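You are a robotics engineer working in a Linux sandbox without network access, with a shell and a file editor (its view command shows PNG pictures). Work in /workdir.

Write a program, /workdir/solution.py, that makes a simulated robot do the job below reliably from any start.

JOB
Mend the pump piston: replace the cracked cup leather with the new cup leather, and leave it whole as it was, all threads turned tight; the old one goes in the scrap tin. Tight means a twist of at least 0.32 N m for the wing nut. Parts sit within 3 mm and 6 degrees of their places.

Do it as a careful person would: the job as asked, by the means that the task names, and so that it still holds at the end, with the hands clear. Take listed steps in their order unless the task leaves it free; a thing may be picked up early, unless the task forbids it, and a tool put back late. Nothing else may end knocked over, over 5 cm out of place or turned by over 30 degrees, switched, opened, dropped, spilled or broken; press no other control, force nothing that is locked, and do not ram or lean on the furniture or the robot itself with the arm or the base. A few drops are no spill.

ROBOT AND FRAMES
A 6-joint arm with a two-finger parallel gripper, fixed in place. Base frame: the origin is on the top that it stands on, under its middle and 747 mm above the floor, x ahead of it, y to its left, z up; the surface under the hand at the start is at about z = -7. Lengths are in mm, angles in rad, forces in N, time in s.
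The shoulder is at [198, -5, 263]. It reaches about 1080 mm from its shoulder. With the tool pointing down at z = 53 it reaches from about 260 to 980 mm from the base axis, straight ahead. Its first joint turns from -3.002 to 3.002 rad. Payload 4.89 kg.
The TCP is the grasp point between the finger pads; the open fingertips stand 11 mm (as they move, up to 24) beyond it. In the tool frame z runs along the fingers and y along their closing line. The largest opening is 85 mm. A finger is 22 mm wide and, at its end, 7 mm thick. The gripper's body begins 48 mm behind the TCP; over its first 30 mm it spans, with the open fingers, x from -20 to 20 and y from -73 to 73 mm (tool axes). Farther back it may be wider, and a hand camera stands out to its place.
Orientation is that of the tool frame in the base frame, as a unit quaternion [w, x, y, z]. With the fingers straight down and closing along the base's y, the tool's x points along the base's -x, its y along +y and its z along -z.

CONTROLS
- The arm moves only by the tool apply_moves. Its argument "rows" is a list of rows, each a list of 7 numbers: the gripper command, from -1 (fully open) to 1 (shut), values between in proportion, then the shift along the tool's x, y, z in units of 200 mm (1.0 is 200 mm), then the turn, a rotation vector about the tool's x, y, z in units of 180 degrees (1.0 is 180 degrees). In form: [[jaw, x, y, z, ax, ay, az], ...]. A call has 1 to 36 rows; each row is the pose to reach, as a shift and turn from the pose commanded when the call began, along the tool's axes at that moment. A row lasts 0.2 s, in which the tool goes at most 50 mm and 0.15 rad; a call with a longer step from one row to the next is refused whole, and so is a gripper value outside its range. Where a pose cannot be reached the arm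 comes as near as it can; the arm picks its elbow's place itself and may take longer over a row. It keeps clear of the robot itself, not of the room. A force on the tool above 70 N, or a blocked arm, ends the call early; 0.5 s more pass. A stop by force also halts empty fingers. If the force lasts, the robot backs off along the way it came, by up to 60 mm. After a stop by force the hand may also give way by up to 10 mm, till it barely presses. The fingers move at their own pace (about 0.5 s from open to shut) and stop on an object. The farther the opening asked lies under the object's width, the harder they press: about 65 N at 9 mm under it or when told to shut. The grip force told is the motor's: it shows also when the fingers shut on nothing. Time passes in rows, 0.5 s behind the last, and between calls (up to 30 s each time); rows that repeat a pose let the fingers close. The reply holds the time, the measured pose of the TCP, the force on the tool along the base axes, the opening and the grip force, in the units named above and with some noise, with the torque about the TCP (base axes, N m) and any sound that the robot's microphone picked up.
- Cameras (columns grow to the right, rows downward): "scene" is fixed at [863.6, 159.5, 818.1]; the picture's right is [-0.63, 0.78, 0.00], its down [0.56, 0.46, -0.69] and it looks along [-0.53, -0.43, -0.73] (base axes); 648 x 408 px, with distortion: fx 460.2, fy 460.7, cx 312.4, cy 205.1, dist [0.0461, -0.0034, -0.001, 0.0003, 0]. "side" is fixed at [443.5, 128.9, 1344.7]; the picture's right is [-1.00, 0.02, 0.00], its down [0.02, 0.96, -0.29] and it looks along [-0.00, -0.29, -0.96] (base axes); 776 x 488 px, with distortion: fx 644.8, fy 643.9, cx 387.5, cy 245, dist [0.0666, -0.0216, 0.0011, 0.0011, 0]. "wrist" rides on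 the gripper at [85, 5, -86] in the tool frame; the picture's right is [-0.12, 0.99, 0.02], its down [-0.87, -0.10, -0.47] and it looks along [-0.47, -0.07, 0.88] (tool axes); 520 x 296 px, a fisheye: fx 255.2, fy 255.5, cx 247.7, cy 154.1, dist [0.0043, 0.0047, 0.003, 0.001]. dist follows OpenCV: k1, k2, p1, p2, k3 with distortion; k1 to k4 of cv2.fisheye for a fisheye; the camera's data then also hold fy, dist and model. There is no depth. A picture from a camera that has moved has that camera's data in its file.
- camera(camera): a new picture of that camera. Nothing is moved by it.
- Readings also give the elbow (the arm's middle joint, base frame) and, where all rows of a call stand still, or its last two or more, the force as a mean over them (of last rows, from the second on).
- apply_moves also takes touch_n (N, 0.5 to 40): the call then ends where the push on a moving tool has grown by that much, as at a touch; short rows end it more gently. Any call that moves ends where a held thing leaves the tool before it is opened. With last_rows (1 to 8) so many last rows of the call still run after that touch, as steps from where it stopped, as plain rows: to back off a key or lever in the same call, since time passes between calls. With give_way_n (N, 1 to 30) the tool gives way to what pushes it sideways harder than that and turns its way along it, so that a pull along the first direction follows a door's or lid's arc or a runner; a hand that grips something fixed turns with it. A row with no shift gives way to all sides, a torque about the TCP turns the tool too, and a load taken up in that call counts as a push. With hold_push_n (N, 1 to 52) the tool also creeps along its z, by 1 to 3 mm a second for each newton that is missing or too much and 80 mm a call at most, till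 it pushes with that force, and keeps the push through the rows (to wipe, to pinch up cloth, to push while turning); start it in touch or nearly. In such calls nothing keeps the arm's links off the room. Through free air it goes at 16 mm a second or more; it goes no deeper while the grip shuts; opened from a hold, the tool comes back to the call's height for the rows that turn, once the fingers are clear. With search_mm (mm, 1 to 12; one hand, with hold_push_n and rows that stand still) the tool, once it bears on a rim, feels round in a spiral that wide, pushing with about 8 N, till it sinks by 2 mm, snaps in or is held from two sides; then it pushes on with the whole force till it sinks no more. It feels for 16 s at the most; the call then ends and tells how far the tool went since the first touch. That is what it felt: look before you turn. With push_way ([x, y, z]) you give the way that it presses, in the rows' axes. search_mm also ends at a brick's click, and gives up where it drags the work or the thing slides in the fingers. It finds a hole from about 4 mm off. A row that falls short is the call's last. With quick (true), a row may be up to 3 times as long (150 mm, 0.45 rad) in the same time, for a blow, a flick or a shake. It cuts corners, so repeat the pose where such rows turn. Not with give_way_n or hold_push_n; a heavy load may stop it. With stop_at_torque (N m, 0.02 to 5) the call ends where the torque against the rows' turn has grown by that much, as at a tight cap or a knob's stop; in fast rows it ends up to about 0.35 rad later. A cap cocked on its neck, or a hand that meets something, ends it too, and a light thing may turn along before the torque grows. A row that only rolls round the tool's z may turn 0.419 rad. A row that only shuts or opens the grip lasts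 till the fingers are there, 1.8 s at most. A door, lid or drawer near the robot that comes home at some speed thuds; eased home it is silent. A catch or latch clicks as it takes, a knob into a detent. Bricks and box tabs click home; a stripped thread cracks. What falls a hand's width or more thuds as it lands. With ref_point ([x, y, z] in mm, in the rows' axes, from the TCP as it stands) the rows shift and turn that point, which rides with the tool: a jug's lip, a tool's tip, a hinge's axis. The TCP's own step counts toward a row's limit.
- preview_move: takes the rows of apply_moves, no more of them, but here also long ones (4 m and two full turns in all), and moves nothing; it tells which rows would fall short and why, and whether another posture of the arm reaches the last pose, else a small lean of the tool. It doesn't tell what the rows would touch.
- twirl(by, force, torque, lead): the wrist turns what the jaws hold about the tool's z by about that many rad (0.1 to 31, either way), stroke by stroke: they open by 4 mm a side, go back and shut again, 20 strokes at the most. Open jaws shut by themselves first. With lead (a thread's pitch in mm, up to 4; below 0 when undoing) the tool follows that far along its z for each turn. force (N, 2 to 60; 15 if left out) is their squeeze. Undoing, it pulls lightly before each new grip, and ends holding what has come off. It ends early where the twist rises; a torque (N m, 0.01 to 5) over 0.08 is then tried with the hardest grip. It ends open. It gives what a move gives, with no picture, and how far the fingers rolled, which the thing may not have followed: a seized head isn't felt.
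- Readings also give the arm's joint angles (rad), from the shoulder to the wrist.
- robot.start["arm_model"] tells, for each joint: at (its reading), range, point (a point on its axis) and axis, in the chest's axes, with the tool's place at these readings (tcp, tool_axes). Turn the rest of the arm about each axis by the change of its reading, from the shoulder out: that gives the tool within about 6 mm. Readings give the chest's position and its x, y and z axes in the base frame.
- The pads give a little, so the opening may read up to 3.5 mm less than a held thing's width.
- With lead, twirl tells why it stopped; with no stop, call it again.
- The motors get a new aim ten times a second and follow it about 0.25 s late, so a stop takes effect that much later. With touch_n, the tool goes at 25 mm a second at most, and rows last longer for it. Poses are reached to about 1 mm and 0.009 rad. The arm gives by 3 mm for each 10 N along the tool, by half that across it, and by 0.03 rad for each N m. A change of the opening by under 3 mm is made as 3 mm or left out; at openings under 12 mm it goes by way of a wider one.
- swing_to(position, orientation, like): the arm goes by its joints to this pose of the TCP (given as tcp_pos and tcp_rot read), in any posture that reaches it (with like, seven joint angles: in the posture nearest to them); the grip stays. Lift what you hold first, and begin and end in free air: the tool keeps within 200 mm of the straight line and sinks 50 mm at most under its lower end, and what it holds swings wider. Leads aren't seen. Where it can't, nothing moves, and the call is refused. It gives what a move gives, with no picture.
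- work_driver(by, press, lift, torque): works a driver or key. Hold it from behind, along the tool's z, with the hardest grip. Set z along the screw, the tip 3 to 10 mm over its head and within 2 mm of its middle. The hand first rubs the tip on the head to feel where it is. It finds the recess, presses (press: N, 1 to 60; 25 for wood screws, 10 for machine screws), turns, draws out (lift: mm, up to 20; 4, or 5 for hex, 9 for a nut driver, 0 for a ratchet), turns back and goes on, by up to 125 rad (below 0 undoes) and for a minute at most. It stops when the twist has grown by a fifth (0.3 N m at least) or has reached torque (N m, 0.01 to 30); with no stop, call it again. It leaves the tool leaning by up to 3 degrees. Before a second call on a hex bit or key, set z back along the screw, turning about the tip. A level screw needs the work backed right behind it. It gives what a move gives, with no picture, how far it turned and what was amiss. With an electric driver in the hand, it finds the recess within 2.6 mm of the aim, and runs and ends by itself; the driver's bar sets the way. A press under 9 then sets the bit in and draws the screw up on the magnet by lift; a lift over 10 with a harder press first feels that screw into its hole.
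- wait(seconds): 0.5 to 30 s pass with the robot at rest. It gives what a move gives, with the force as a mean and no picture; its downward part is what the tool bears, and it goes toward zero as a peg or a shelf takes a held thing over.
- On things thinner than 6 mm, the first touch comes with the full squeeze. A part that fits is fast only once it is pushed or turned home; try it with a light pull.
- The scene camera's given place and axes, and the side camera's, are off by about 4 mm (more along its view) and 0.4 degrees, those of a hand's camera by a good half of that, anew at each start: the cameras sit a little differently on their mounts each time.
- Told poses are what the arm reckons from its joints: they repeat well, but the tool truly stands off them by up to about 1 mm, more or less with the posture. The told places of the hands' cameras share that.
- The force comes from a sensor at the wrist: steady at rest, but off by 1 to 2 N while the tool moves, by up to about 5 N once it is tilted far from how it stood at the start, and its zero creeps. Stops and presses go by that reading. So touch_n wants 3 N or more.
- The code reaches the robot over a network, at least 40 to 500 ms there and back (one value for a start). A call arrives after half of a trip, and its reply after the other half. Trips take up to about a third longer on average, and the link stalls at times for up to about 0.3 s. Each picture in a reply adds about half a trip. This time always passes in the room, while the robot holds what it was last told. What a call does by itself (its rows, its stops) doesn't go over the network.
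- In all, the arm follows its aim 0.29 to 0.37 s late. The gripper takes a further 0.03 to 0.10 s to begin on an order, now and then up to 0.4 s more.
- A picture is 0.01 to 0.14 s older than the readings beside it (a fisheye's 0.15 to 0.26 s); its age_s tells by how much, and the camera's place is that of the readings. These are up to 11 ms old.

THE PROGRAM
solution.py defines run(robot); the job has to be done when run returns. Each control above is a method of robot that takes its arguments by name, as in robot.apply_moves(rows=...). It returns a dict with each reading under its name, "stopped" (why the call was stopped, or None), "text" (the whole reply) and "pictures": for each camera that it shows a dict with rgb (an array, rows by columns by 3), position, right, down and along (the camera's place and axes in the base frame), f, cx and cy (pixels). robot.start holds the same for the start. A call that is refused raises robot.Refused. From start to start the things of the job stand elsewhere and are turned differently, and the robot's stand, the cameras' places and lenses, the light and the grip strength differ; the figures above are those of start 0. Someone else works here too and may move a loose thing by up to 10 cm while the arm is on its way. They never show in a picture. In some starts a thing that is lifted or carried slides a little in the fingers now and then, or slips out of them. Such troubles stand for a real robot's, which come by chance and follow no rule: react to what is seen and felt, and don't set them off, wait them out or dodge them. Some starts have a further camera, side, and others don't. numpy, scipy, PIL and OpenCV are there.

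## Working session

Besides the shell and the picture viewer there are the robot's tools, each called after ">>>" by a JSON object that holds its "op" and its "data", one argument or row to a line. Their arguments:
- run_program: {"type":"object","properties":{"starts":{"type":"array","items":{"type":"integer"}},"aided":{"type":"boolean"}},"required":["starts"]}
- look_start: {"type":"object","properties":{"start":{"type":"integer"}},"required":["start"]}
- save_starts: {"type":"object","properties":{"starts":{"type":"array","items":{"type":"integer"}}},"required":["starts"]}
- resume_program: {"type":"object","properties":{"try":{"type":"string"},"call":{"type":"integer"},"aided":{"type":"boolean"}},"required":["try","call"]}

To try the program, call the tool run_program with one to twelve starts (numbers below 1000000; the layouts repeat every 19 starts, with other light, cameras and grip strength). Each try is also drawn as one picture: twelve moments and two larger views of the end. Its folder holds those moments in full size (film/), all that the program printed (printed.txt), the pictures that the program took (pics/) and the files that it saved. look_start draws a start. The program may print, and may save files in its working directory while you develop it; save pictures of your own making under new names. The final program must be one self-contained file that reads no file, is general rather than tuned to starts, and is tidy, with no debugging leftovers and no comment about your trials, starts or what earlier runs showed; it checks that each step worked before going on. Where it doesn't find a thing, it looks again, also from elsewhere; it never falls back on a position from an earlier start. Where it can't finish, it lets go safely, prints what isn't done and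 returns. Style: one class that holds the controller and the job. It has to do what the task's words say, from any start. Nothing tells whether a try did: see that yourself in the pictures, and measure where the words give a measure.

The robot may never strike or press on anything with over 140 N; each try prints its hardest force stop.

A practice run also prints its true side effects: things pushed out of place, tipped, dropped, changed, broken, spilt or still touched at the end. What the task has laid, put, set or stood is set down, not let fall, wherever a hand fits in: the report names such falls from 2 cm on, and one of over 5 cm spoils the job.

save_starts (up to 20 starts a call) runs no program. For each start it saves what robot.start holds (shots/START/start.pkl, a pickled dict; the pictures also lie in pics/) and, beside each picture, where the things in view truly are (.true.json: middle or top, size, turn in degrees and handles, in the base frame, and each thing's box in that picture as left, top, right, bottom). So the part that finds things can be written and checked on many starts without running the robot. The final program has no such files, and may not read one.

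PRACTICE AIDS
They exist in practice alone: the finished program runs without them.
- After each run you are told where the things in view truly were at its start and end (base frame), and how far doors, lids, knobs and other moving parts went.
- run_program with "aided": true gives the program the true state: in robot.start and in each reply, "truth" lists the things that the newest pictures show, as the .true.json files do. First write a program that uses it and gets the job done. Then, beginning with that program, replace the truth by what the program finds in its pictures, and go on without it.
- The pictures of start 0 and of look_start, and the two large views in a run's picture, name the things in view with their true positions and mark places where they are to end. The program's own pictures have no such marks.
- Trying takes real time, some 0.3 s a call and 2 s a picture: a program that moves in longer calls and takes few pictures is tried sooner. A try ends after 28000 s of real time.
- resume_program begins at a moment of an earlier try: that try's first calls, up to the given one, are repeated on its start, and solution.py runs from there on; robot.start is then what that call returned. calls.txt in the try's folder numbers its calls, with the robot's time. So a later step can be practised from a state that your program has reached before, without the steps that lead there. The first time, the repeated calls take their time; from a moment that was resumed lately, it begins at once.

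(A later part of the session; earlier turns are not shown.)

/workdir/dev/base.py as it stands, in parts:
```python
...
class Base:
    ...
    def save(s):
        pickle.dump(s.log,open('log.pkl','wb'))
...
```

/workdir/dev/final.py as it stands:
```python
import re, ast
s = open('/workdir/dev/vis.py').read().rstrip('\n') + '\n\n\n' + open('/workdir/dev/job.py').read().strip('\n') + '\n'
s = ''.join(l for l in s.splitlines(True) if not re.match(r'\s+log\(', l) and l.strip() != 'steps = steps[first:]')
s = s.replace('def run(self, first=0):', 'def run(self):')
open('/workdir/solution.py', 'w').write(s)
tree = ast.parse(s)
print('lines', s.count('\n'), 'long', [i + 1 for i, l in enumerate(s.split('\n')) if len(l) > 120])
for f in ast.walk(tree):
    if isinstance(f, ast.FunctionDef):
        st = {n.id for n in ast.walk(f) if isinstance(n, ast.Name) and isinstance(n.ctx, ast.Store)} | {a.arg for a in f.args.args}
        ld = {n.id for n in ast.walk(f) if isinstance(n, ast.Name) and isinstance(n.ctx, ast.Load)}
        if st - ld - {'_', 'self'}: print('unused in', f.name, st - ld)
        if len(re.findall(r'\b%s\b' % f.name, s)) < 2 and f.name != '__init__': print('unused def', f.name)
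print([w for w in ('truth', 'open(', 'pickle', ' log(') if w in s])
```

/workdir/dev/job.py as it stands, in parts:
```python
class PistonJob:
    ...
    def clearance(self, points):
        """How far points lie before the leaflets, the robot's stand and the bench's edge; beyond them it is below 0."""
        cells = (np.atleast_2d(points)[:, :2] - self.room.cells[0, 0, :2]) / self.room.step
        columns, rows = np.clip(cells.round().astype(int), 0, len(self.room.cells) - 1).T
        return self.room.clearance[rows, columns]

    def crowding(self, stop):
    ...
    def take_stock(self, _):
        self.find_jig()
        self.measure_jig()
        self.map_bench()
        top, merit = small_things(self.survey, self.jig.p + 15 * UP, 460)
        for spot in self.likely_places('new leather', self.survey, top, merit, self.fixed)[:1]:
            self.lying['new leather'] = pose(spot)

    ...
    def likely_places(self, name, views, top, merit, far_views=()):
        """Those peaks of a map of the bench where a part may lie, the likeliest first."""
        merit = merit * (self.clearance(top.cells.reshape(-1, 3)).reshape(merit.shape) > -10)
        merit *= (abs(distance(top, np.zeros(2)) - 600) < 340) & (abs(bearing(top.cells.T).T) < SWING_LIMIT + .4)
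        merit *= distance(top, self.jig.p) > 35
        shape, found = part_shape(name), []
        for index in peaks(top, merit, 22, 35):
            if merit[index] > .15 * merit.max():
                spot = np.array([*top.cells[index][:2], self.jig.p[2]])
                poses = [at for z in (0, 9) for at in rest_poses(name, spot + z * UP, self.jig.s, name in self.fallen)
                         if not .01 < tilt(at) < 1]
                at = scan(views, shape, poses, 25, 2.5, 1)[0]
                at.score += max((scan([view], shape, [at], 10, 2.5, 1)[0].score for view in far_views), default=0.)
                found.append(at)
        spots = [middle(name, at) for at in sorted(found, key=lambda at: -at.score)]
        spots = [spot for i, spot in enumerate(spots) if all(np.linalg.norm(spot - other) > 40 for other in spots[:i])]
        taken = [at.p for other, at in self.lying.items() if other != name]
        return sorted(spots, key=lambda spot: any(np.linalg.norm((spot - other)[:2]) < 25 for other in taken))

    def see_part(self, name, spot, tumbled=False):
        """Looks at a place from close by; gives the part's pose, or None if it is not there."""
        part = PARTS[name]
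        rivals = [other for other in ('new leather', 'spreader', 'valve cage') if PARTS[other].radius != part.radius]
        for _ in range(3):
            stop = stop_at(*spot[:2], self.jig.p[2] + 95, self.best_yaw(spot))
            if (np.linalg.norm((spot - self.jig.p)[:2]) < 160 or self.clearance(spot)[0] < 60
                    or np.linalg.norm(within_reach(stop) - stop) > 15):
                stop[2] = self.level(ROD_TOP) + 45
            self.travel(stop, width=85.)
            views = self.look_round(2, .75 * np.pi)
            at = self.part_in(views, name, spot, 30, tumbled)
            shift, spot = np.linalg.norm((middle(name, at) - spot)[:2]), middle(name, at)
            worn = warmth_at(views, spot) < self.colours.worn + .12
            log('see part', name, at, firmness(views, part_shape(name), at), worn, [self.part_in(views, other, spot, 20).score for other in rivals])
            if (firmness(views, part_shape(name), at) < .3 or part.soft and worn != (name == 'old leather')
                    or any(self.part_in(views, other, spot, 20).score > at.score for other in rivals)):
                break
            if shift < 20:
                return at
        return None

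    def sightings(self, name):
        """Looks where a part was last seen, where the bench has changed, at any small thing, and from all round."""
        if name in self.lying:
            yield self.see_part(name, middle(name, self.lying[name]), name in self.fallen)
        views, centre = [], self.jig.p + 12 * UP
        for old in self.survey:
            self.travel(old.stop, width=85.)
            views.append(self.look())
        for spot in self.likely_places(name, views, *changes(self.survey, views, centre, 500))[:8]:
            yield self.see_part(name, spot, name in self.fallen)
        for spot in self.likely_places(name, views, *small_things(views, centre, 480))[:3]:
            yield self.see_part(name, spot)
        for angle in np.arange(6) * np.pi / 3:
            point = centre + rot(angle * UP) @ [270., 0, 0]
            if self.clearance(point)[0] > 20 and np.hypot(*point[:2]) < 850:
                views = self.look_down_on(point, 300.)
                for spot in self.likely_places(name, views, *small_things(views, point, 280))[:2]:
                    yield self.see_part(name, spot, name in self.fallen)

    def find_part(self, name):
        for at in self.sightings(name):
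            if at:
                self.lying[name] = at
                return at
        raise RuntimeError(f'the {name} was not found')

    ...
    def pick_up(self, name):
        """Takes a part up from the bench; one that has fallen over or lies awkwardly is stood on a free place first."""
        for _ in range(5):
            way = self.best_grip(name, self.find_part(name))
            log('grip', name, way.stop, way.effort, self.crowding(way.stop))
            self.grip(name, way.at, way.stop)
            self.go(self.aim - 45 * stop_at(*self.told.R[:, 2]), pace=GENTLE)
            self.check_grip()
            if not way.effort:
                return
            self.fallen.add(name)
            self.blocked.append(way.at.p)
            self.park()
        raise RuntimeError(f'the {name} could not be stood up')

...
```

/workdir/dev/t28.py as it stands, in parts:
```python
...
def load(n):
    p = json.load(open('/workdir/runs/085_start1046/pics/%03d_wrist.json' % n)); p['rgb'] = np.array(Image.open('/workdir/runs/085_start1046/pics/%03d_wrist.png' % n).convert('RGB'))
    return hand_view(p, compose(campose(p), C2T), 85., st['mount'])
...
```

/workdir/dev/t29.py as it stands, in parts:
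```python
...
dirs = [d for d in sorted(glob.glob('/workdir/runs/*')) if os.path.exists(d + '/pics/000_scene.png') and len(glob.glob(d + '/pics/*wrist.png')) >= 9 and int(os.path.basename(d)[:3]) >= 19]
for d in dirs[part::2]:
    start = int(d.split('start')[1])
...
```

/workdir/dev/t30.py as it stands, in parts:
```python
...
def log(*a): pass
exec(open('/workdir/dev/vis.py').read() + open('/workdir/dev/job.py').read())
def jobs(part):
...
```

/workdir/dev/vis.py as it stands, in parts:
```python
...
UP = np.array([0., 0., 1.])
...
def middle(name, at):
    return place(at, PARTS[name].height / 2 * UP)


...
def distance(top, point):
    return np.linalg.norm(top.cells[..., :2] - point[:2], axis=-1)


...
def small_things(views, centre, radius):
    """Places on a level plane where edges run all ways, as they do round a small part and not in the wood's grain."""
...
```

```bash
cd /workdir && wc -c runs/092_*/printed.txt; ls runs/092_start1065/film; python3 - <<'E'
import glob, numpy as np
from PIL import Image, ImageDraw
ims = []
for d in sorted(glob.glob('/workdir/runs/092_*')):
    f = sorted(glob.glob(d + '/pics/*wrist.png'))[-1]
    im = Image.open(f).convert('RGB').crop((130, 20, 390, 250)); ImageDraw.Draw(im).text((5, 5), d[-4:], fill=(255, 255, 0)); ims.append(np.array(im))
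Image.fromarray(np.vstack([np.hstack(ims[:5]), np.hstack(ims[5:])])).save('my/end092.png')
E
```

```text
0 runs/092_start1057/printed.txt
0 runs/092_start1058/printed.txt
0 runs/092_start1059/printed.txt
0 runs/092_start1060/printed.txt
0 runs/092_start1061/printed.txt
0 runs/092_start1062/printed.txt
0 runs/092_start1063/printed.txt
0 runs/092_start1064/printed.txt
0 runs/092_start1065/printed.txt
0 runs/092_start1066/printed.txt
0 total
00_0s.png
01_43s.png
02_84s.png
03_143s.png
04_201s.png
05_284s.png
06_390s.png
07_556s.png
08_722s.png
09_895s.png
10_1045s.png
11_1161s.png
```

View /workdir/runs/092_start1065/film.png

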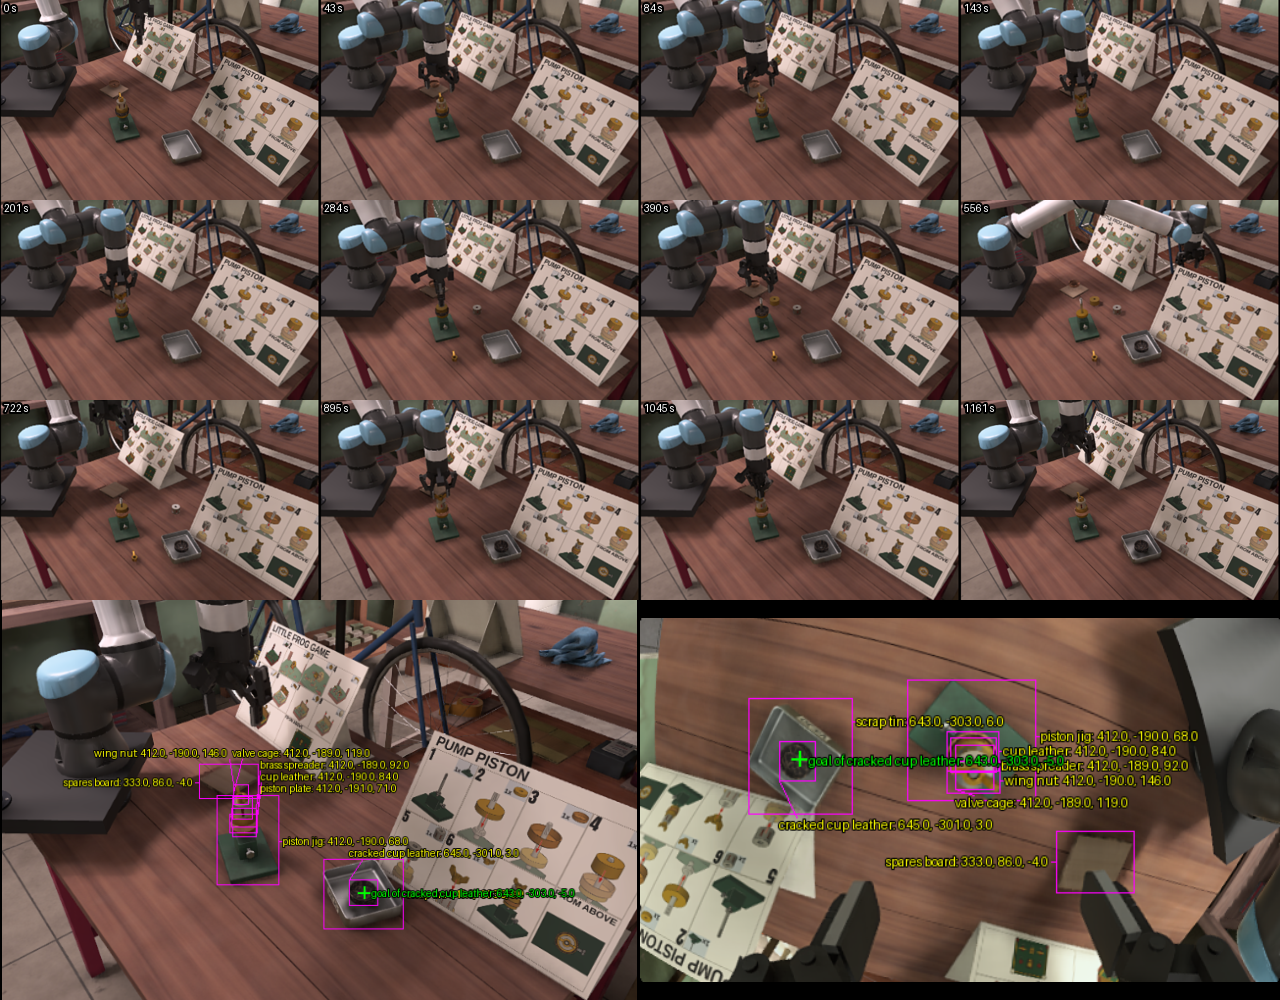

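```bash
cd /workdir && cat > dev/cams.py <<'E'
import json, glob, sys
d = glob.glob('/workdir/runs/*' + sys.argv[1])[0]; a, b = map(float, sys.argv[2:4])
ts = [(int(l.split()[0]), float(l.split()[1])) for l in open(d + '/calls.txt') if 'camera' in l]
fs = sorted(glob.glob(d + '/pics/*wrist.json'))[1:]
print('; '.join('#%d %.0fs p%s %s' % (n, t, f[-14:-11], [round(v) for v in json.load(open(f))['position']]) for (n, t), f in zip(ts, fs) if a < t < b))
E
python3 dev/cams.py 092_start1065 270 830
```

```text
#121 296s p153 [341, -159, 281]; #123 300s p156 [486, -225, 281]; #125 304s p158 [406, -113, 280]; #127 308s p160 [420, -272, 280]; #139 334s p174 [445, -120, 282]; #141 338s p176 [380, -265, 281]; #143 341s p178 [380, -265, 281]; #145 345s p180 [446, -119, 281]; #152 360s p188 [446, -119, 251]; #155 369s p191 [437, 63, 155]; #161 382s p198 [446, -120, 280]; #163 386s p200 [380, -265, 281]; #170 402s p208 [380, -264, 237]; #173 412s p212 [569, -330, 382]; #175 418s p214 [572, -328, 150]; #181 431s p220 [571, -328, 381]; #183 436s p223 [665, -152, 271]; #185 439s p225 [808, -118, 270]; #187 446s p227 [482, -221, 481]; #189 449s p229 [438, -118, 480]; #191 452s p231 [334, -161, 480]; #193 456s p233 [378, -265, 480]; #196 468s p237 [74, 332, 179]; #198 471s p239 [0, 204, 179]; #201 484s p242 [885, 146, 166]; #203 487s p244 [923, 288, 166]; #205 496s p247 [599, -301, 167]; #207 500s p249 [672, -173, 167]; #210 516s p252 [119, 332, 166]; #212 519s p254 [16, 227, 166]; #215 532s p258 [567, -403, 167]; #217 535s p260 [640, -276, 167]; #220 546s p263 [902, 206, 166]; #222 549s p265 [903, 58, 166]; #224 553s p267 [868, 93, 166]; #226 556s p269 [867, 240, 166]; #228 560s p272 [850, 200, 166]; #230 563s p274 [851, 53, 166]; #233 575s p277 [296, 54, 166]; #235 579s p279 [295, 202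, 166]; #242 601s p287 [423, -114, 264]; #249 617s p295 [424, -113, 281]; #251 621s p297 [402, -271, 281]; #253 626s p299 [371, -48, 167]; #255 630s p301 [474, 56, 167]; #261 648s p307 [442, -119, 276]; #268 664s p315 [443, -118, 281]; #270 668s p317 [383, -266, 281]; #272 673s p319 [486, -131, 167]; #274 676s p321 [558, -3, 167]; #284 700s p332 [423, -112, 281]; #286 704s p334 [403, -270, 281]; #288 710s p336 [470, -72, 167]; #290 713s p338 [612, -34, 167]; #292 719s p340 [481, -221, 481]; #294 723s p343 [438, -117, 481]; #296 726s p345 [334, -160, 480]; #298 730s p347 [378, -265, 481]; #300 748s p349 [568, -125, 167]; #302 751s p351 [641, 2, 167]; #308 771s p358 [423, -113, 270]; #315 786s p365 [423, -112, 281]; #317 790s p367 [402, -270, 281]; #319 796s p369 [394, -348, 167]; #321 799s p371 [536, -309, 168]; #328 822s p379 [432, -268, 271]
```

```bash
cd /workdir && sed -e 's/>= 19\]/>= 92]/' -e 's/dirs\[part::2\]/dirs/' dev/t29.py > /tmp/t29b.py && python3 /tmp/t29b.py 2 && python3 dev/t31.py 2 && cat > /tmp/v.py <<'E'
exec(open('/workdir/dev/t30.py').read().split("if __name__")[0])
R = pickle.load(open('/tmp/rank2.pkl','rb'))
for run, rows in R:
    t = [r for r in rows if r['true']]
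    print(run, [(round(r['score'],2), np.round(r['fx'],2)) for r in t], round(max(r['score'] + max(r['fx']) for r in rows if not r['true']), 2))
    if run == '092_start1065':
        for r in rows[:8]: print('   ', r['true'], r['p'].round(), round(r['score'],2), np.round(r['fx'],2), np.round(r['each'],2), round(r['red'],2), round(r['clear']), round(r['tin']))
for d, job in jobs(2):
    if d['start'] == 1065:
        T = np.array(d['truth']['cup leather'])
        top, merit = small_things(job.survey, job.jig.p + 15 * UP, 460)
        print(merit[distance(top, T) < 25].max() / merit.max(), job.jig.p, [p.round() for p in job.likely_places('new leather', job.survey, top, merit, job.fixed)[:3]])
        Image = __import__('PIL.Image').Image
        im = np.vstack([np.hstack([v.rgb for v in job.survey[:2]]), np.hstack([v.rgb for v in job.survey[2:]])])
        Image.fromarray(np.uint8(im)).save('/workdir/my/s1065.png')
E
python3 /tmp/v.py
```

```text
10 []
092_start1057 [(np.float64(0.41), array([0.13, 0.14]))] 0.33
092_start1058 [(np.float64(0.42), array([0.28, 0.6 ]))] 0.41
092_start1059 [(np.float64(0.51), array([0.48, 0.74]))] 0.33
092_start1060 [(np.float64(0.34), array([0.5 , 0.45]))] 0.33
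092_start1061 [(np.float64(0.36), array([0.34, 0.59]))] 0.5
092_start1062 [(np.float64(0.51), array([0.52, 0.69]))] 0.4
092_start1063 [(np.float64(0.52), array([0.36, 0.37]))] 0.46
092_start1064 [(np.float64(0.52), array([0.25, 0.64]))] 0.49
092_start1065 [(np.float64(0.19), array([0.17, 0.18]))] 0.43
    False [558. 163.  10.] 0.22 [0.21 0.12] [0.2  0.21 0.25] -0.11 -21 472
    True [328. 118.  10.] 0.19 [0.17 0.18] [0.26 0.13] 0.04 182 523
    False [608. 111.  10.] 0.17 [0.19 0.09] [0.18 0.16 0.19] -0.26 -21 414
    False [ 721. -132.    1.] 0.15 [0.12 0.16] [0.23 0.19 0.12] -0.29 -21 189
    False [ 658. -252.   10.] 0.13 [0.06 0.11] [0.15 0.13 0.14] -0.33 97 53
    False [ 598. -269.   10.] 0.14 [0.21 0.15] [0.16 0.14 0.16] -0.33 157 52
    False [878. 176.   1.] 0.11 [0.07 0.02] [0.15] 0.05 112 534
    False [ 433. -197.    1.] 0.1 [0.09 0.09] [0.13 0.04 0.34 0.02] 0.12 276 231
092_start1066 [(np.float64(0.54), array([0.65, 0.65]))] 0.46
0.62585133 [ 413.03335406 -191.95048006   -7.09186908] [array([558., 163.,  10.]), array([ 426., -139.,    1.]), array([328., 118.,  10.])]
```

View /workdir/my/s1065.png

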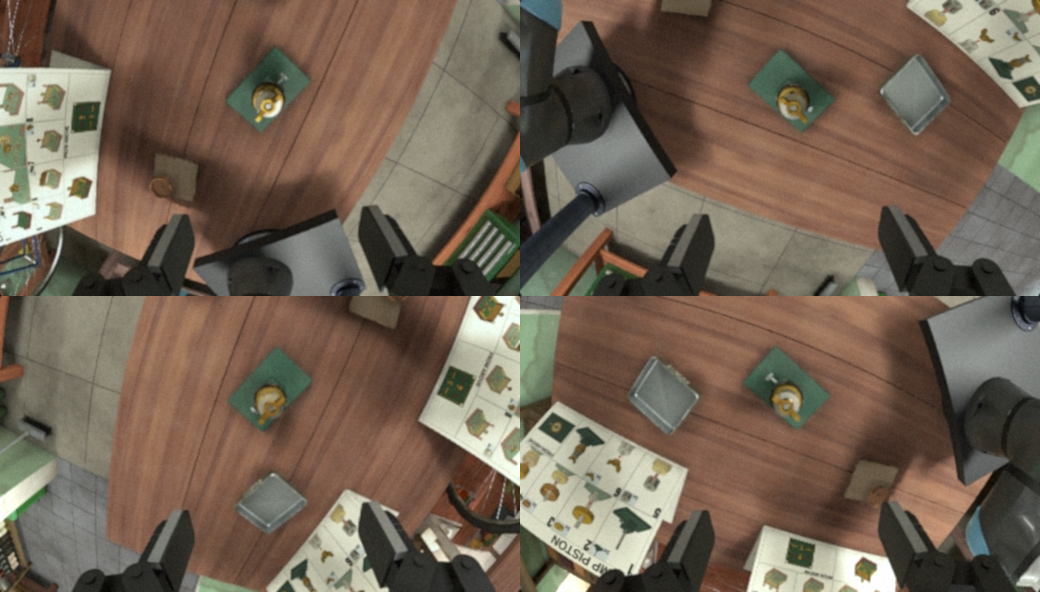

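```bash
cd /workdir && cat > dev/sub.py <<'E'
def sub(path, old, new):
    s = open(path).read(); assert s.count(old) == 1, (old, s.count(old)); open(path, 'w').write(s.replace(old, new))
V, J = '/workdir/dev/vis.py', '/workdir/dev/job.py'
E
cp dev/job.py dev/job_v10.py; cp dev/vis.py dev/vis_v10.py; python3 - <<'E'
exec(open('/workdir/dev/sub.py').read())
sub(J, '''        top, merit = small_things(self.survey, self.jig.p + 15 * UP, 460)
''', '''        top, merit = small_things(self.survey, self.jig.p + 15 * UP, 460)
        merit *= (self.clearance(top.cells) > 50) & (distance(top, self.jig.p) > 95) & (distance(top, self.tin.p) > 95)
''')
sub(J, '''        cells = (np.atleast_2d(points)[:, :2] - self.room.cells[0, 0, :2]) / self.room.step
        columns, rows = np.clip(cells.round().astype(int), 0, len(self.room.cells) - 1).T
        return self.room.clearance[rows, columns]
''', '''        cells = (points[..., :2] - self.room.cells[0, 0, :2]) / self.room.step
        cells = np.clip(cells.round().astype(int), 0, len(self.room.cells) - 1)
        return self.room.clearance[cells[..., 1], cells[..., 0]]
''')
sub(J, '''        merit = merit * (self.clearance(top.cells.reshape(-1, 3)).reshape(merit.shape) > -10)
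''', '''        merit = merit * (self.clearance(top.cells) > -10) * (distance(top, self.jig.p) > 35)
''')
sub(J, '''        merit *= distance(top, self.jig.p) > 35
''', '')
sub(J, 'self.clearance(spot)[0] < 60', 'self.clearance(spot) < 60')
sub(J, 'self.clearance(point)[0] > 20', 'self.clearance(point) > 20')
sub(J, '''        if name in self.lying:
            yield self.see_part(name, middle(name, self.lying[name]), name in self.fallen)
        views, centre = [], self.jig.p + 12 * UP
''', '''        views, centre, tumbled = [], self.jig.p + 12 * UP, name in self.fallen
        if name in self.lying:
            yield self.see_part(name, middle(name, self.lying[name]), tumbled)
''')
sub(J, '''centre, 500))[:8]:
            yield self.see_part(name, spot, name in self.fallen)''', '''centre, 500))[:8 if tumbled else 2]:
            yield self.see_part(name, spot, tumbled)''')
sub(J, '''                    yield self.see_part(name, spot, name in self.fallen)''', '''                    yield self.see_part(name, spot, tumbled)''')
sub(J, '''        raise RuntimeError(f'the {name} was not found')''', '''        self.fallen.add(name)
        raise RuntimeError(f'the {name} was not found')''')
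E
grep -n "clearance(" dev/job.py; cat > dev/t32.py <<'E'
import sys
exec(open('/workdir/dev/t30.py').read().split("if __name__")[0])
cv2.setNumThreads(1)
n = 0
for part in sys.argv[1:]:
  for d, job in jobs(int(part)):
    job.find_jig = job.measure_jig = job.map_bench = lambda: None
    job.take_stock(None); n += 1
    e = np.linalg.norm((job.lying['new leather'].p - d['truth']['cup leather'])[:2])
    if e > 15: print(d['run'], round(e), job.lying['new leather'].p.round(), flush=True)
print(n, 'done')
E
export OMP_NUM_THREADS=1 OPENBLAS_NUM_THREADS=1; time (timeout 570 python3 dev/t32.py 0 2 & timeout 570 python3 dev/t32.py 1; wait)
```

```text
99:    def clearance(self, points):
109:        heights, gaps = points[:, 2] - self.jig.p[2], self.clearance(points)
148:            from_rod, room = np.linalg.norm(way[:, :2] - self.jig.p[:2], axis=1), self.clearance(way)
298:        merit *= (self.clearance(top.cells) > 50) & (distance(top, self.jig.p) > 95) & (distance(top, self.tin.p) > 95)
349:        merit = merit * (self.clearance(top.cells) > -10) * (distance(top, self.jig.p) > 35)
371:            if (np.linalg.norm((spot - self.jig.p)[:2]) < 160 or self.clearance(spot) < 60
401:            if self.clearance(point) > 20 and np.hypot(*point[:2]) < 850:
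67 done
77 done
real	2m29.765s
user	4m34.816s
sys	0m1.582s
```

```bash
cd /workdir && python3 dev/final.py && cp solution.py dev/final_v6.py
```

```text
lines 1461 long []
[]
```

>>> {"op": "run_program", "data": {
  "starts": [1067,1068,1069,1070,1071,1072,1073,1074,1075,1084]
}}

```text
start 1067: the program ran to its end; ended at 740 s after 350 calls; force stops 0; side effects: none; picture: runs/093_start1067/film.png
truly, at the start (base frame, mm): piston jig middle [230.0, -489.0, 77.0], turned -165.0 degrees; piston plate middle [230.0, -489.0, 81.0], turned -165.0 degrees; cup leather middle [267.0, -243.0, 17.0], turned -55.0 degrees; brass spreader middle [230.0, -489.0, 102.0], turned -165.0 degrees; valve cage middle [230.0, -489.0, 130.0], turned -165.0 degrees; wing nut middle [230.0, -489.0, 157.0], turned -165.0 degrees; cracked cup leather middle [230.0, -489.0, 93.0], turned -165.0 degrees; scrap tin top [223.0, -736.0, 3.0], turned -118.0 degrees; frog game leaflet middle [584.0, -210.0, 130.0], turned -90.0 degrees; spares board middle [253.0, -277.0, 4.0], turned -67.0 degrees
truly, at the end (base frame, mm): piston jig middle [228.0, -486.0, 77.0], turned -166.0 degrees; piston plate middle [228.0, -485.0, 81.0], turned -166.0 degrees; cup leather middle [229.0, -486.0, 93.0], turned -57.0 degrees; brass spreader middle [228.0, -485.0, 102.0], turned 134.0 degrees; valve cage middle [228.0, -486.0, 130.0], turned -137.0 degrees; wing nut middle [228.0, -486.0, 157.0], turned 120.0 degrees; cracked cup leather middle [226.0, -738.0, 11.0], turned -41.0 degrees; scrap tin top [223.0, -736.0, 3.0], turned -118.0 degrees; spares board middle [253.0, -277.0, 4.0], turned -67.0 degrees; scrap tin middle [223.0, -736.0, 15.0], turned -118.0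 degrees; pump piston leaflet middle [539.0, -717.0, 130.0], turned -103.0 degrees

start 1068: the program ran to its end; ended at 1036 s after 425 calls; force stops 0; side effects: none; picture: runs/093_start1068/film.png
truly, at the start (base frame, mm): piston jig middle [507.0, -274.0, 66.0], turned -154.0 degrees; piston plate middle [507.0, -274.0, 69.0], turned -154.0 degrees; cup leather middle [714.0, -259.0, 9.0], turned -80.0 degrees; brass spreader middle [507.0, -274.0, 90.0], turned -154.0 degrees; valve cage middle [507.0, -274.0, 116.0], turned -154.0 degrees; wing nut middle [507.0, -274.0, 142.0], turned -154.0 degrees; cracked cup leather middle [507.0, -274.0, 81.0], turned -154.0 degrees; scrap tin top [199.0, -295.0, -4.0], turned 171.0 degrees; scrap tin middle [199.0, -295.0, 7.0], turned 171.0 degrees; pump piston leaflet middle [179.0, -555.0, 119.0], turned 179.0 degrees
truly, at the end (base frame, mm): piston jig middle [506.0, -275.0, 66.0], turned -155.0 degrees; piston plate middle [506.0, -275.0, 69.0], turned -155.0 degrees; cup leather middle [507.0, -275.0, 81.0], turned -112.0 degrees; brass spreader middle [506.0, -275.0, 89.0], turned -154.0 degrees; valve cage middle [506.0, -274.0, 115.0], turned -156.0 degrees; wing nut middle [506.0, -275.0, 141.0], turned 145.0 degrees; cracked cup leather middle [199.0, -297.0, 3.0], turned -149.0 degrees; scrap tin top [199.0, -295.0, -4.0], turned 171.0 degrees; spares board middle [697.0, -214.0, -3.0], turned 162.0 degrees; scrap tin middle [199.0, -295.0, 7.0], turned 171.0 degrees; frog game leaflet middle [776.0, -534.0, 119.0], turned -174.0 degrees

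start 1069: the program ran to its end; ended at 863 s after 383 calls; force stops 0; side effects: none; picture: runs/093_start1069/film.png
truly, at the start (base frame, mm): piston jig middle [336.0, -464.0, 69.0], turned -103.0 degrees; piston plate middle [336.0, -464.0, 73.0], turned -103.0 degrees; cup leather middle [309.0, -248.0, 1.0], turned -104.0 degrees; brass spreader middle [336.0, -464.0, 94.0], turned -103.0 degrees; valve cage middle [336.0, -464.0, 121.0], turned -103.0 degrees; wing nut middle [336.0, -464.0, 147.0], turned -103.0 degrees; cracked cup leather middle [336.0, -464.0, 85.0], turned -103.0 degrees; scrap tin top [229.0, -668.0, -3.0], turned -107.0 degrees; scrap tin middle [229.0, -668.0, 7.0], turned -107.0 degrees; pump piston leaflet middle [590.0, -596.0, 122.0], turned -93.0 degrees; spares board middle [186.0, -269.0, -2.0], turned -83.0 degrees
truly, at the end (base frame, mm): piston jig middle [335.0, -463.0, 69.0], turned -104.0 degrees; piston plate middle [335.0, -463.0, 73.0], turned -104.0 degrees; cup leather middle [335.0, -463.0, 85.0], turned -105.0 degrees; brass spreader middle [334.0, -463.0, 94.0], turned -106.0 degrees; valve cage middle [335.0, -464.0, 120.0], turned -112.0 degrees; wing nut middle [335.0, -463.0, 147.0], turned -150.0 degrees; cracked cup leather middle [232.0, -668.0, 4.0], turned 9.0 degrees; scrap tin top [229.0, -668.0, -3.0], turned -107.0 degrees; pump piston leaflet middle [590.0, -596.0, 122.0], turned -93.0 degrees; scrap tin middle [229.0, -668.0, 7.0], turned -107.0 degrees; spares board middle [186.0, -269.0, -2.0], turned -83.0 degrees

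start 1070: the program ran to its end; ended at 767 s after 376 calls; force stops 0; side effects: none; picture: runs/093_start1070/film.png
truly, at the start (base frame, mm): 
truly, at the end (base frame, mm):

start 1071: the program ran to its end; ended at 770 s after 356 calls; force stops 0; side effects: none; picture: runs/093_start1071/film.png
truly, at the start (base frame, mm): piston jig middle [460.0, -273.0, 69.0], turned -172.0 degrees; cup leather middle [713.0, -268.0, 8.0], turned 96.0 degrees; brass spreader middle [460.0, -273.0, 93.0], turned -172.0 degrees; valve cage middle [460.0, -273.0, 119.0], turned -172.0 degrees; wing nut middle [460.0, -273.0, 145.0], turned -172.0 degrees; cracked cup leather middle [460.0, -273.0, 85.0], turned -172.0 degrees; scrap tin top [208.0, -341.0, 0.0], turned 180.0 degrees; spares board middle [673.0, -358.0, 0.0], turned -159.0 degrees
truly, at the end (base frame, mm): piston jig middle [462.0, -271.0, 69.0], turned -175.0 degrees; cup leather middle [462.0, -271.0, 84.0], turned 62.0 degrees; brass spreader middle [462.0, -272.0, 93.0], turned -175.0 degrees; valve cage middle [463.0, -271.0, 119.0], turned 155.0 degrees; wing nut middle [462.0, -271.0, 145.0], turned 138.0 degrees; cracked cup leather middle [208.0, -340.0, 7.0], turned -154.0 degrees; scrap tin top [208.0, -341.0, 0.0], turned 180.0 degrees; spares board middle [672.0, -358.0, 0.0], turned -159.0 degrees; scrap tin middle [208.0, -341.0, 11.0], turned 180.0 degrees; pump piston leaflet middle [207.0, -538.0, 119.0], turned 171.0 degrees

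start 1072: the program ran to its end; ended at 909 s after 414 calls; force stops 0; side effects: none; picture: runs/093_start1072/film.png
truly, at the start (base frame, mm): piston jig middle [155.0, 515.0, 67.0], turned -137.0 degrees; piston plate middle [155.0, 515.0, 70.0], turned -137.0 degrees; cup leather middle [49.0, 715.0, 8.0], turned -131.0 degrees; brass spreader middle [155.0, 515.0, 91.0], turned -137.0 degrees; valve cage middle [155.0, 515.0, 118.0], turned -137.0 degrees; wing nut middle [155.0, 515.0, 144.0], turned -137.0 degrees; cracked cup leather middle [155.0, 515.0, 83.0], turned -137.0 degrees; scrap tin top [11.0, 335.0, -4.0], turned -96.0 degrees; frog game leaflet middle [424.0, 746.0, 126.0], turned -92.0 degrees
truly, at the end (base frame, mm): piston jig middle [155.0, 515.0, 67.0], turned -137.0 degrees; piston plate middle [155.0, 516.0, 70.0], turned -137.0 degrees; cup leather middle [156.0, 516.0, 83.0], turned -165.0 degrees; brass spreader middle [155.0, 515.0, 91.0], turned -168.0 degrees; valve cage middle [155.0, 516.0, 118.0], turned -133.0 degrees; wing nut middle [155.0, 515.0, 144.0], turned -114.0 degrees; cracked cup leather middle [8.0, 335.0, 3.0], turned -153.0 degrees; scrap tin top [11.0, 335.0, -4.0], turned -96.0 degrees; spares board middle [49.0, 710.0, -4.0], turned -138.0 degrees; scrap tin middle [11.0, 335.0, 7.0], turned -96.0 degrees; frog game leaflet middle [424.0, 746.0, 126.0], turned -92.0 degrees

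start 1073: the program ran to its end; ended at 839 s after 410 calls; force stops 0; side effects: none; picture: runs/093_start1073/film.png
truly, at the start (base frame, mm): piston jig middle [500.0, -219.0, 68.0], turned 117.0 degrees; piston plate middle [500.0, -219.0, 71.0], turned 117.0 degrees; cup leather middle [691.0, -174.0, 1.0], turned -41.0 degrees; brass spreader middle [500.0, -219.0, 91.0], turned 117.0 degrees; valve cage middle [500.0, -219.0, 117.0], turned 117.0 degrees; wing nut middle [500.0, -219.0, 144.0], turned 117.0 degrees; cracked cup leather middle [500.0, -219.0, 83.0], turned 117.0 degrees; scrap tin top [289.0, -224.0, -3.0], turned -178.0 degrees; scrap tin middle [289.0, -224.0, 8.0], turned -178.0 degrees; spares board middle [679.0, -256.0, -2.0], turned 166.0 degrees
truly, at the end (base frame, mm): piston jig middle [500.0, -218.0, 68.0], turned 117.0 degrees; piston plate middle [499.0, -218.0, 71.0], turned 118.0 degrees; cup leather middle [500.0, -218.0, 83.0], turned -102.0 degrees; brass spreader middle [500.0, -218.0, 91.0], turned 60.0 degrees; valve cage middle [500.0, -218.0, 117.0], turned 145.0 degrees; wing nut middle [500.0, -218.0, 143.0], turned 45.0 degrees; cracked cup leather middle [288.0, -224.0, 5.0], turned -56.0 degrees; scrap tin top [289.0, -224.0, -3.0], turned -178.0 degrees; spares board middle [679.0, -257.0, -2.0], turned 166.0 degrees; scrap tin middle [289.0, -224.0, 8.0], turned -178.0 degrees; pump piston leaflet middle [280.0, -455.0, 131.0], turned -178.0 degrees

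start 1074: the program ran to its end; ended at 933 s after 377 calls; force stops 0; side effects: none; picture: runs/093_start1074/film.png
truly, at the start (base frame, mm): piston jig middle [167.0, -489.0, 75.0], turned -27.0 degrees; piston plate middle [167.0, -489.0, 78.0], turned -27.0 degrees; cup leather middle [310.0, -220.0, 5.0], turned 157.0 degrees; brass spreader middle [167.0, -489.0, 100.0], turned -27.0 degrees; valve cage middle [167.0, -489.0, 127.0], turned -27.0 degrees; wing nut middle [167.0, -489.0, 155.0], turned -27.0 degrees; cracked cup leather middle [167.0, -489.0, 91.0], turned -27.0 degrees; scrap tin top [237.0, -748.0, 2.0], turned -74.0 degrees; frog game leaflet middle [578.0, -171.0, 121.0], turned -85.0 degrees; pump piston leaflet middle [522.0, -635.0, 121.0], turned -106.0 degrees; spares board middle [198.0, -206.0, 2.0], turned 97.0 degrees
truly, at the end (base frame, mm): piston jig middle [167.0, -489.0, 75.0], turned -27.0 degrees; piston plate middle [167.0, -488.0, 78.0], turned -28.0 degrees; cup leather middle [167.0, -489.0, 91.0], turned 162.0 degrees; brass spreader middle [167.0, -489.0, 100.0], turned -30.0 degrees; valve cage middle [168.0, -489.0, 127.0], turned -28.0 degrees; wing nut middle [167.0, -489.0, 154.0], turned 123.0 degrees; cracked cup leather middle [234.0, -749.0, 9.0], turned -36.0 degrees; scrap tin top [237.0, -749.0, 2.0], turned -74.0 degrees; scrap tin middle [237.0, -749.0, 13.0], turned -74.0 degrees; spares board middle [198.0, -206.0, 2.0], turned 97.0 degrees; pump piston leaflet middle [522.0, -635.0, 121.0], turned -106.0 degrees

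start 1075: the program ran to its end; ended at 725 s after 346 calls; force stops 0; side effects: none; picture: runs/093_start1075/film.png
truly, at the start (base frame, mm): piston jig middle [412.0, -277.0, 67.0], turned -45.0 degrees; piston plate middle [412.0, -277.0, 71.0], turned -45.0 degrees; cup leather middle [364.0, -105.0, -1.0], turned 85.0 degrees; brass spreader middle [412.0, -277.0, 91.0], turned -45.0 degrees; valve cage middle [412.0, -277.0, 118.0], turned -45.0 degrees; wing nut middle [412.0, -277.0, 145.0], turned -45.0 degrees; cracked cup leather middle [412.0, -277.0, 83.0], turned -45.0 degrees; scrap tin top [618.0, -407.0, -4.0], turned -42.0 degrees; frog game leaflet middle [480.0, 214.0, 123.0], turned -41.0 degrees; spares board middle [267.0, -87.0, -4.0], turned -44.0 degrees
truly, at the end (base frame, mm): piston jig middle [410.0, -274.0, 67.0], turned -46.0 degrees; piston plate middle [410.0, -274.0, 71.0], turned -47.0 degrees; cup leather middle [410.0, -274.0, 83.0], turned 83.0 degrees; brass spreader middle [410.0, -274.0, 91.0], turned -19.0 degrees; valve cage middle [410.0, -274.0, 118.0], turned 45.0 degrees; wing nut middle [410.0, -274.0, 144.0], turned 31.0 degrees; cracked cup leather middle [620.0, -405.0, 3.0], turned 8.0 degrees; scrap tin top [618.0, -407.0, -4.0], turned -42.0 degrees; spares board middle [267.0, -87.0, -4.0], turned -44.0 degrees; scrap tin middle [618.0, -407.0, 7.0], turned -42.0 degrees

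start 1084: the program ran to its end; ended at 955 s after 383 calls; force stops 0; side effects: none; picture: runs/093_start1084/film.png
truly, at the start (base frame, mm): piston jig middle [414.0, -192.0, 68.0], turned -69.0 degrees; piston plate middle [414.0, -192.0, 71.0], turned -69.0 degrees; cup leather middle [329.0, 123.0, 8.0], turned 133.0 degrees; brass spreader middle [414.0, -192.0, 93.0], turned -69.0 degrees; valve cage middle [414.0, -192.0, 120.0], turned -69.0 degrees; wing nut middle [414.0, -192.0, 147.0], turned -69.0 degrees; cracked cup leather middle [414.0, -192.0, 84.0], turned -69.0 degrees; scrap tin top [643.0, -302.0, -5.0], turned -70.0 degrees; frog game leaflet middle [547.0, 302.0, 122.0], turned -48.0 degrees; spares board middle [333.0, 86.0, -4.0], turned -41.0 degrees
truly, at the end (base frame, mm): piston jig middle [410.0, -188.0, 68.0], turned -70.0 degrees; piston plate middle [411.0, -188.0, 71.0], turned -71.0 degrees; cup leather middle [410.0, -188.0, 84.0], turned 132.0 degrees; brass spreader middle [410.0, -188.0, 92.0], turned -67.0 degrees; valve cage middle [410.0, -188.0, 119.0], turned -41.0 degrees; wing nut middle [410.0, -188.0, 146.0], turned -21.0 degrees; cracked cup leather middle [646.0, -304.0, 3.0], turned 57.0 degrees; scrap tin top [644.0, -302.0, -5.0], turned -70.0 degrees; scrap tin middle [644.0, -302.0, 6.0], turned -70.0 degrees; spares board middle [333.0, 86.0, -4.0], turned -41.0 degrees
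```

```bash
cd /workdir && cat runs/093_*/printed.txt; cat > dev/sum.py <<'E'
import json, glob, sys, numpy as np
for d in sorted(glob.glob('/workdir/runs/%s_*' % sys.argv[1])):
    ts = [float(l.split()[1]) for l in open(d + '/calls.txt') if 'camera' in l]
    P = np.array([json.load(open(f))['position'] for f in sorted(glob.glob(d + '/pics/*wrist.json'))[1:]])
    print(d[-4:], 'pictures', len(ts), 'late surveys at', [round(t) for t, p in zip(ts, P) if p[2] > 450 and t > 60][::4])
E
python3 dev/sum.py 093; python3 dev/sum.py 092; python3 - <<'E'
import glob, numpy as np
from PIL import Image, ImageDraw
fs = sorted(glob.glob('/workdir/runs/093_start1070/pics/*wrist.png'))
import json
sel = [fs[9], fs[10], fs[-2], fs[-1]]
ims = [np.array(Image.open(f).convert('RGB')) for f in sel]
Image.fromarray(np.vstack([np.hstack(ims[:2]), np.hstack(ims[2:])])).save('my/e1070.png')
E
```

```text
1067 pictures 56 late surveys at []
1068 pictures 62 late surveys at []
1069 pictures 65 late surveys at [439]
1070 pictures 56 late surveys at []
1071 pictures 56 late surveys at []
1072 pictures 70 late surveys at [491]
1073 pictures 68 late surveys at []
1074 pictures 66 late surveys at [399]
1075 pictures 54 late surveys at []
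1084 pictures 66 late surveys at [464]
1057 pictures 62 late surveys at [514]
1058 pictures 54 late surveys at []
1059 pictures 66 late surveys at [446]
1060 pictures 56 late surveys at []
1061 pictures 59 late surveys at []
1062 pictures 58 late surveys at []
1063 pictures 63 late surveys at []
1064 pictures 66 late surveys at [452]
1065 pictures 96 late surveys at [446, 719]
1066 pictures 67 late surveys at [474]
```

View /workdir/runs/093_start1070/film.png

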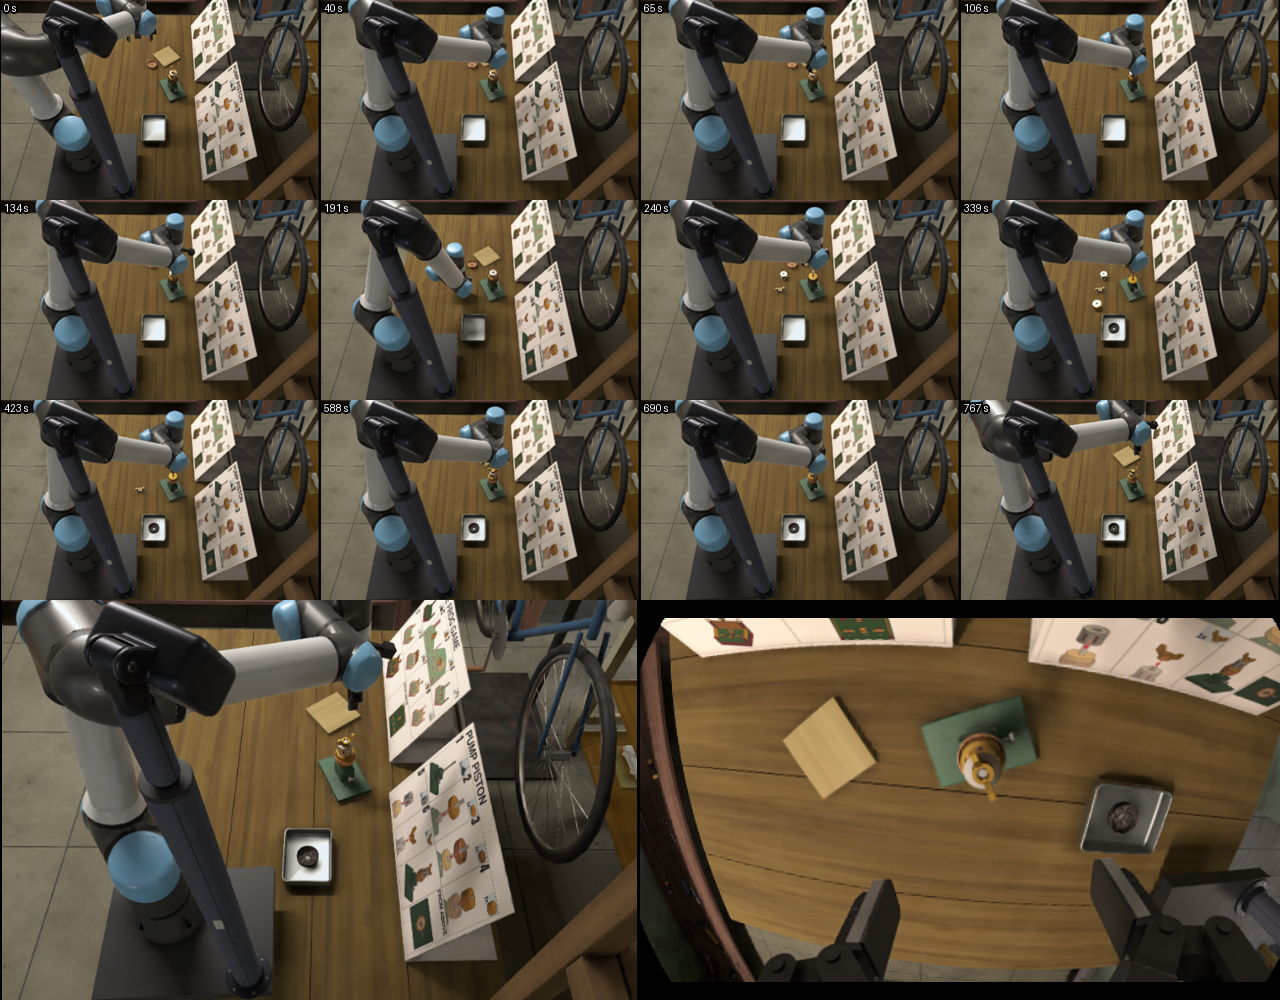

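```bash
cd /workdir; cmp solution.py dev/final_v6.py; for a in "1069 370 500" "1072 420 560" "1074 330 470" "1084 390 530"; do set -- $a; echo "== $1"; python3 dev/cams.py 093_start$1 $2 $3; done
```

```text
== 1069
#161 376s p197 [384, -399, 270]; #168 391s p205 [384, -399, 285]; #170 394s p207 [289, -528, 284]; #172 399s p210 [301, -624, 170]; #174 402s p212 [444, -584, 171]; #184 422s p223 [400, -414, 286]; #186 425s p225 [274, -514, 285]; #188 430s p227 [331, -570, 170]; #190 433s p229 [461, -643, 171]; #192 439s p231 [387, -524, 484]; #194 442s p233 [397, -410, 485]; #196 445s p236 [284, -402, 484]; #198 448s p238 [274, -514, 484]; #200 465s p240 [363, -631, 276]; #202 467s p242 [487, -551, 275]; #208 488s p249 [256, -457, 282]
== 1072
#195 423s p234 [201, 449, 267]; #202 436s p241 [200, 449, 278]; #204 438s p244 [109, 579, 278]; #206 444s p246 [-86, 465, 168]; #208 446s p248 [58, 495, 168]; #218 467s p259 [204, 452, 278]; #220 470s p261 [105, 577, 278]; #222 475s p263 [-83, 461, 167]; #224 477s p265 [59, 501, 167]; #227 491s p269 [163, 589, 481]; #229 494s p271 [82, 511, 481]; #231 496s p273 [160, 430, 481]; #233 499s p275 [242, 509, 480]; #236 540s p279 [-21, 359, 168]; #238 542s p281 [-5, 213, 168]; #241 559s p284 [619, 193, 269]
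== 1074
#133 338s p167 [307, -728, 382]; #135 344s p170 [362, -167, 175]; #137 348s p172 [236, -222, 175]; #147 371s p183 [102, -452, 289]; #149 374s p185 [232, -525, 289]; #151 382s p187 [308, -145, 175]; #153 385s p190 [257, -274, 175]; #156 399s p193 [192, -556, 482]; #158 402s p195 [239, -462, 482]; #160 406s p198 [145, -415, 482]; #162 409s p200 [97, -509, 482]; #164 439s p203 [307, -204, 175]; #166 442s p205 [437, -249, 175]; #173 467s p213 [200, -422, 275]
== 1084
#153 395s p190 [365, -132, 268]; #161 413s p199 [382, -122, 283]; #163 417s p201 [442, -260, 283]; #165 424s p204 [484, -452, 170]; #167 427s p206 [580, -352, 169]; #174 443s p213 [438, -121, 283]; #176 447s p216 [384, -261, 283]; #178 454s p218 [482, -395, 169]; #180 457s p220 [622, -393, 169]; #182 464s p222 [485, -216, 484]; #184 467s p224 [438, -121, 484]; #186 471s p227 [343, -168, 484]; #188 474s p229 [390, -263, 483]; #190 483s p231 [528, -437, 169]; #192 486s p233 [667, -428, 168]; #199 510s p241 [378, -124, 279]; #207 528s p250 [382, -121, 283]
```

```bash
cd /workdir && python3 dev/cams.py 093_start1072 535 680; for a in "1069 174 184" "1072 208 218" "1074 137 147" "1084 167 174"; do set -- $a; echo "$1: $(sed -n $2,$3p runs/093_start$1/calls.txt | awk '{printf "%s ", $2}')"; done; python3 - <<'E'
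import numpy as np
from PIL import Image, ImageDraw
rows = []
for s, ns in ((1069, (212, 229, 242)), (1072, (248, 265, 271)), (1074, (172, 190, 205)), (1084, (206, 220, 233))):
    r = []
    for n in ns:
        im = Image.open('/workdir/runs/093_start%d/pics/%03d_wrist.png' % (s, n)).convert('RGB').resize((416, 237)); ImageDraw.Draw(im).text((5, 5), '%d p%d' % (s, n), fill=(255, 255, 0)); r.append(np.array(im))
    rows.append(np.hstack(r))
Image.fromarray(np.vstack(rows)).save('my/m093.png')
E
```

```text
#236 540s p279 [-21, 359, 168]; #238 542s p281 [-5, 213, 168]; #241 559s p284 [619, 193, 269]; #243 561s p286 [483, 138, 269]; #246 575s p290 [-115, 566, 168]; #248 578s p292 [31, 583, 168]; #254 600s p298 [218, 562, 268]; #264 621s p309 [75, 511, 278]; #266 624s p311 [234, 519, 278]; #268 627s p313 [198, 448, 278]; #270 630s p315 [112, 582, 278]
1069: 401.9 405.0 408.2 410.6 412.2 413.5 414.9 416.1 418.1 421.5 421.7 
1072: 446.0 450.2 453.9 456.1 457.4 458.6 459.9 461.0 463.3 466.9 467.0 
1074: 347.7 351.3 354.9 357.4 358.9 360.4 362.0 363.4 366.0 370.4 370.8 
1084: 427.0 430.5 432.8 434.3 435.7 438.4 442.7 443.1 
```

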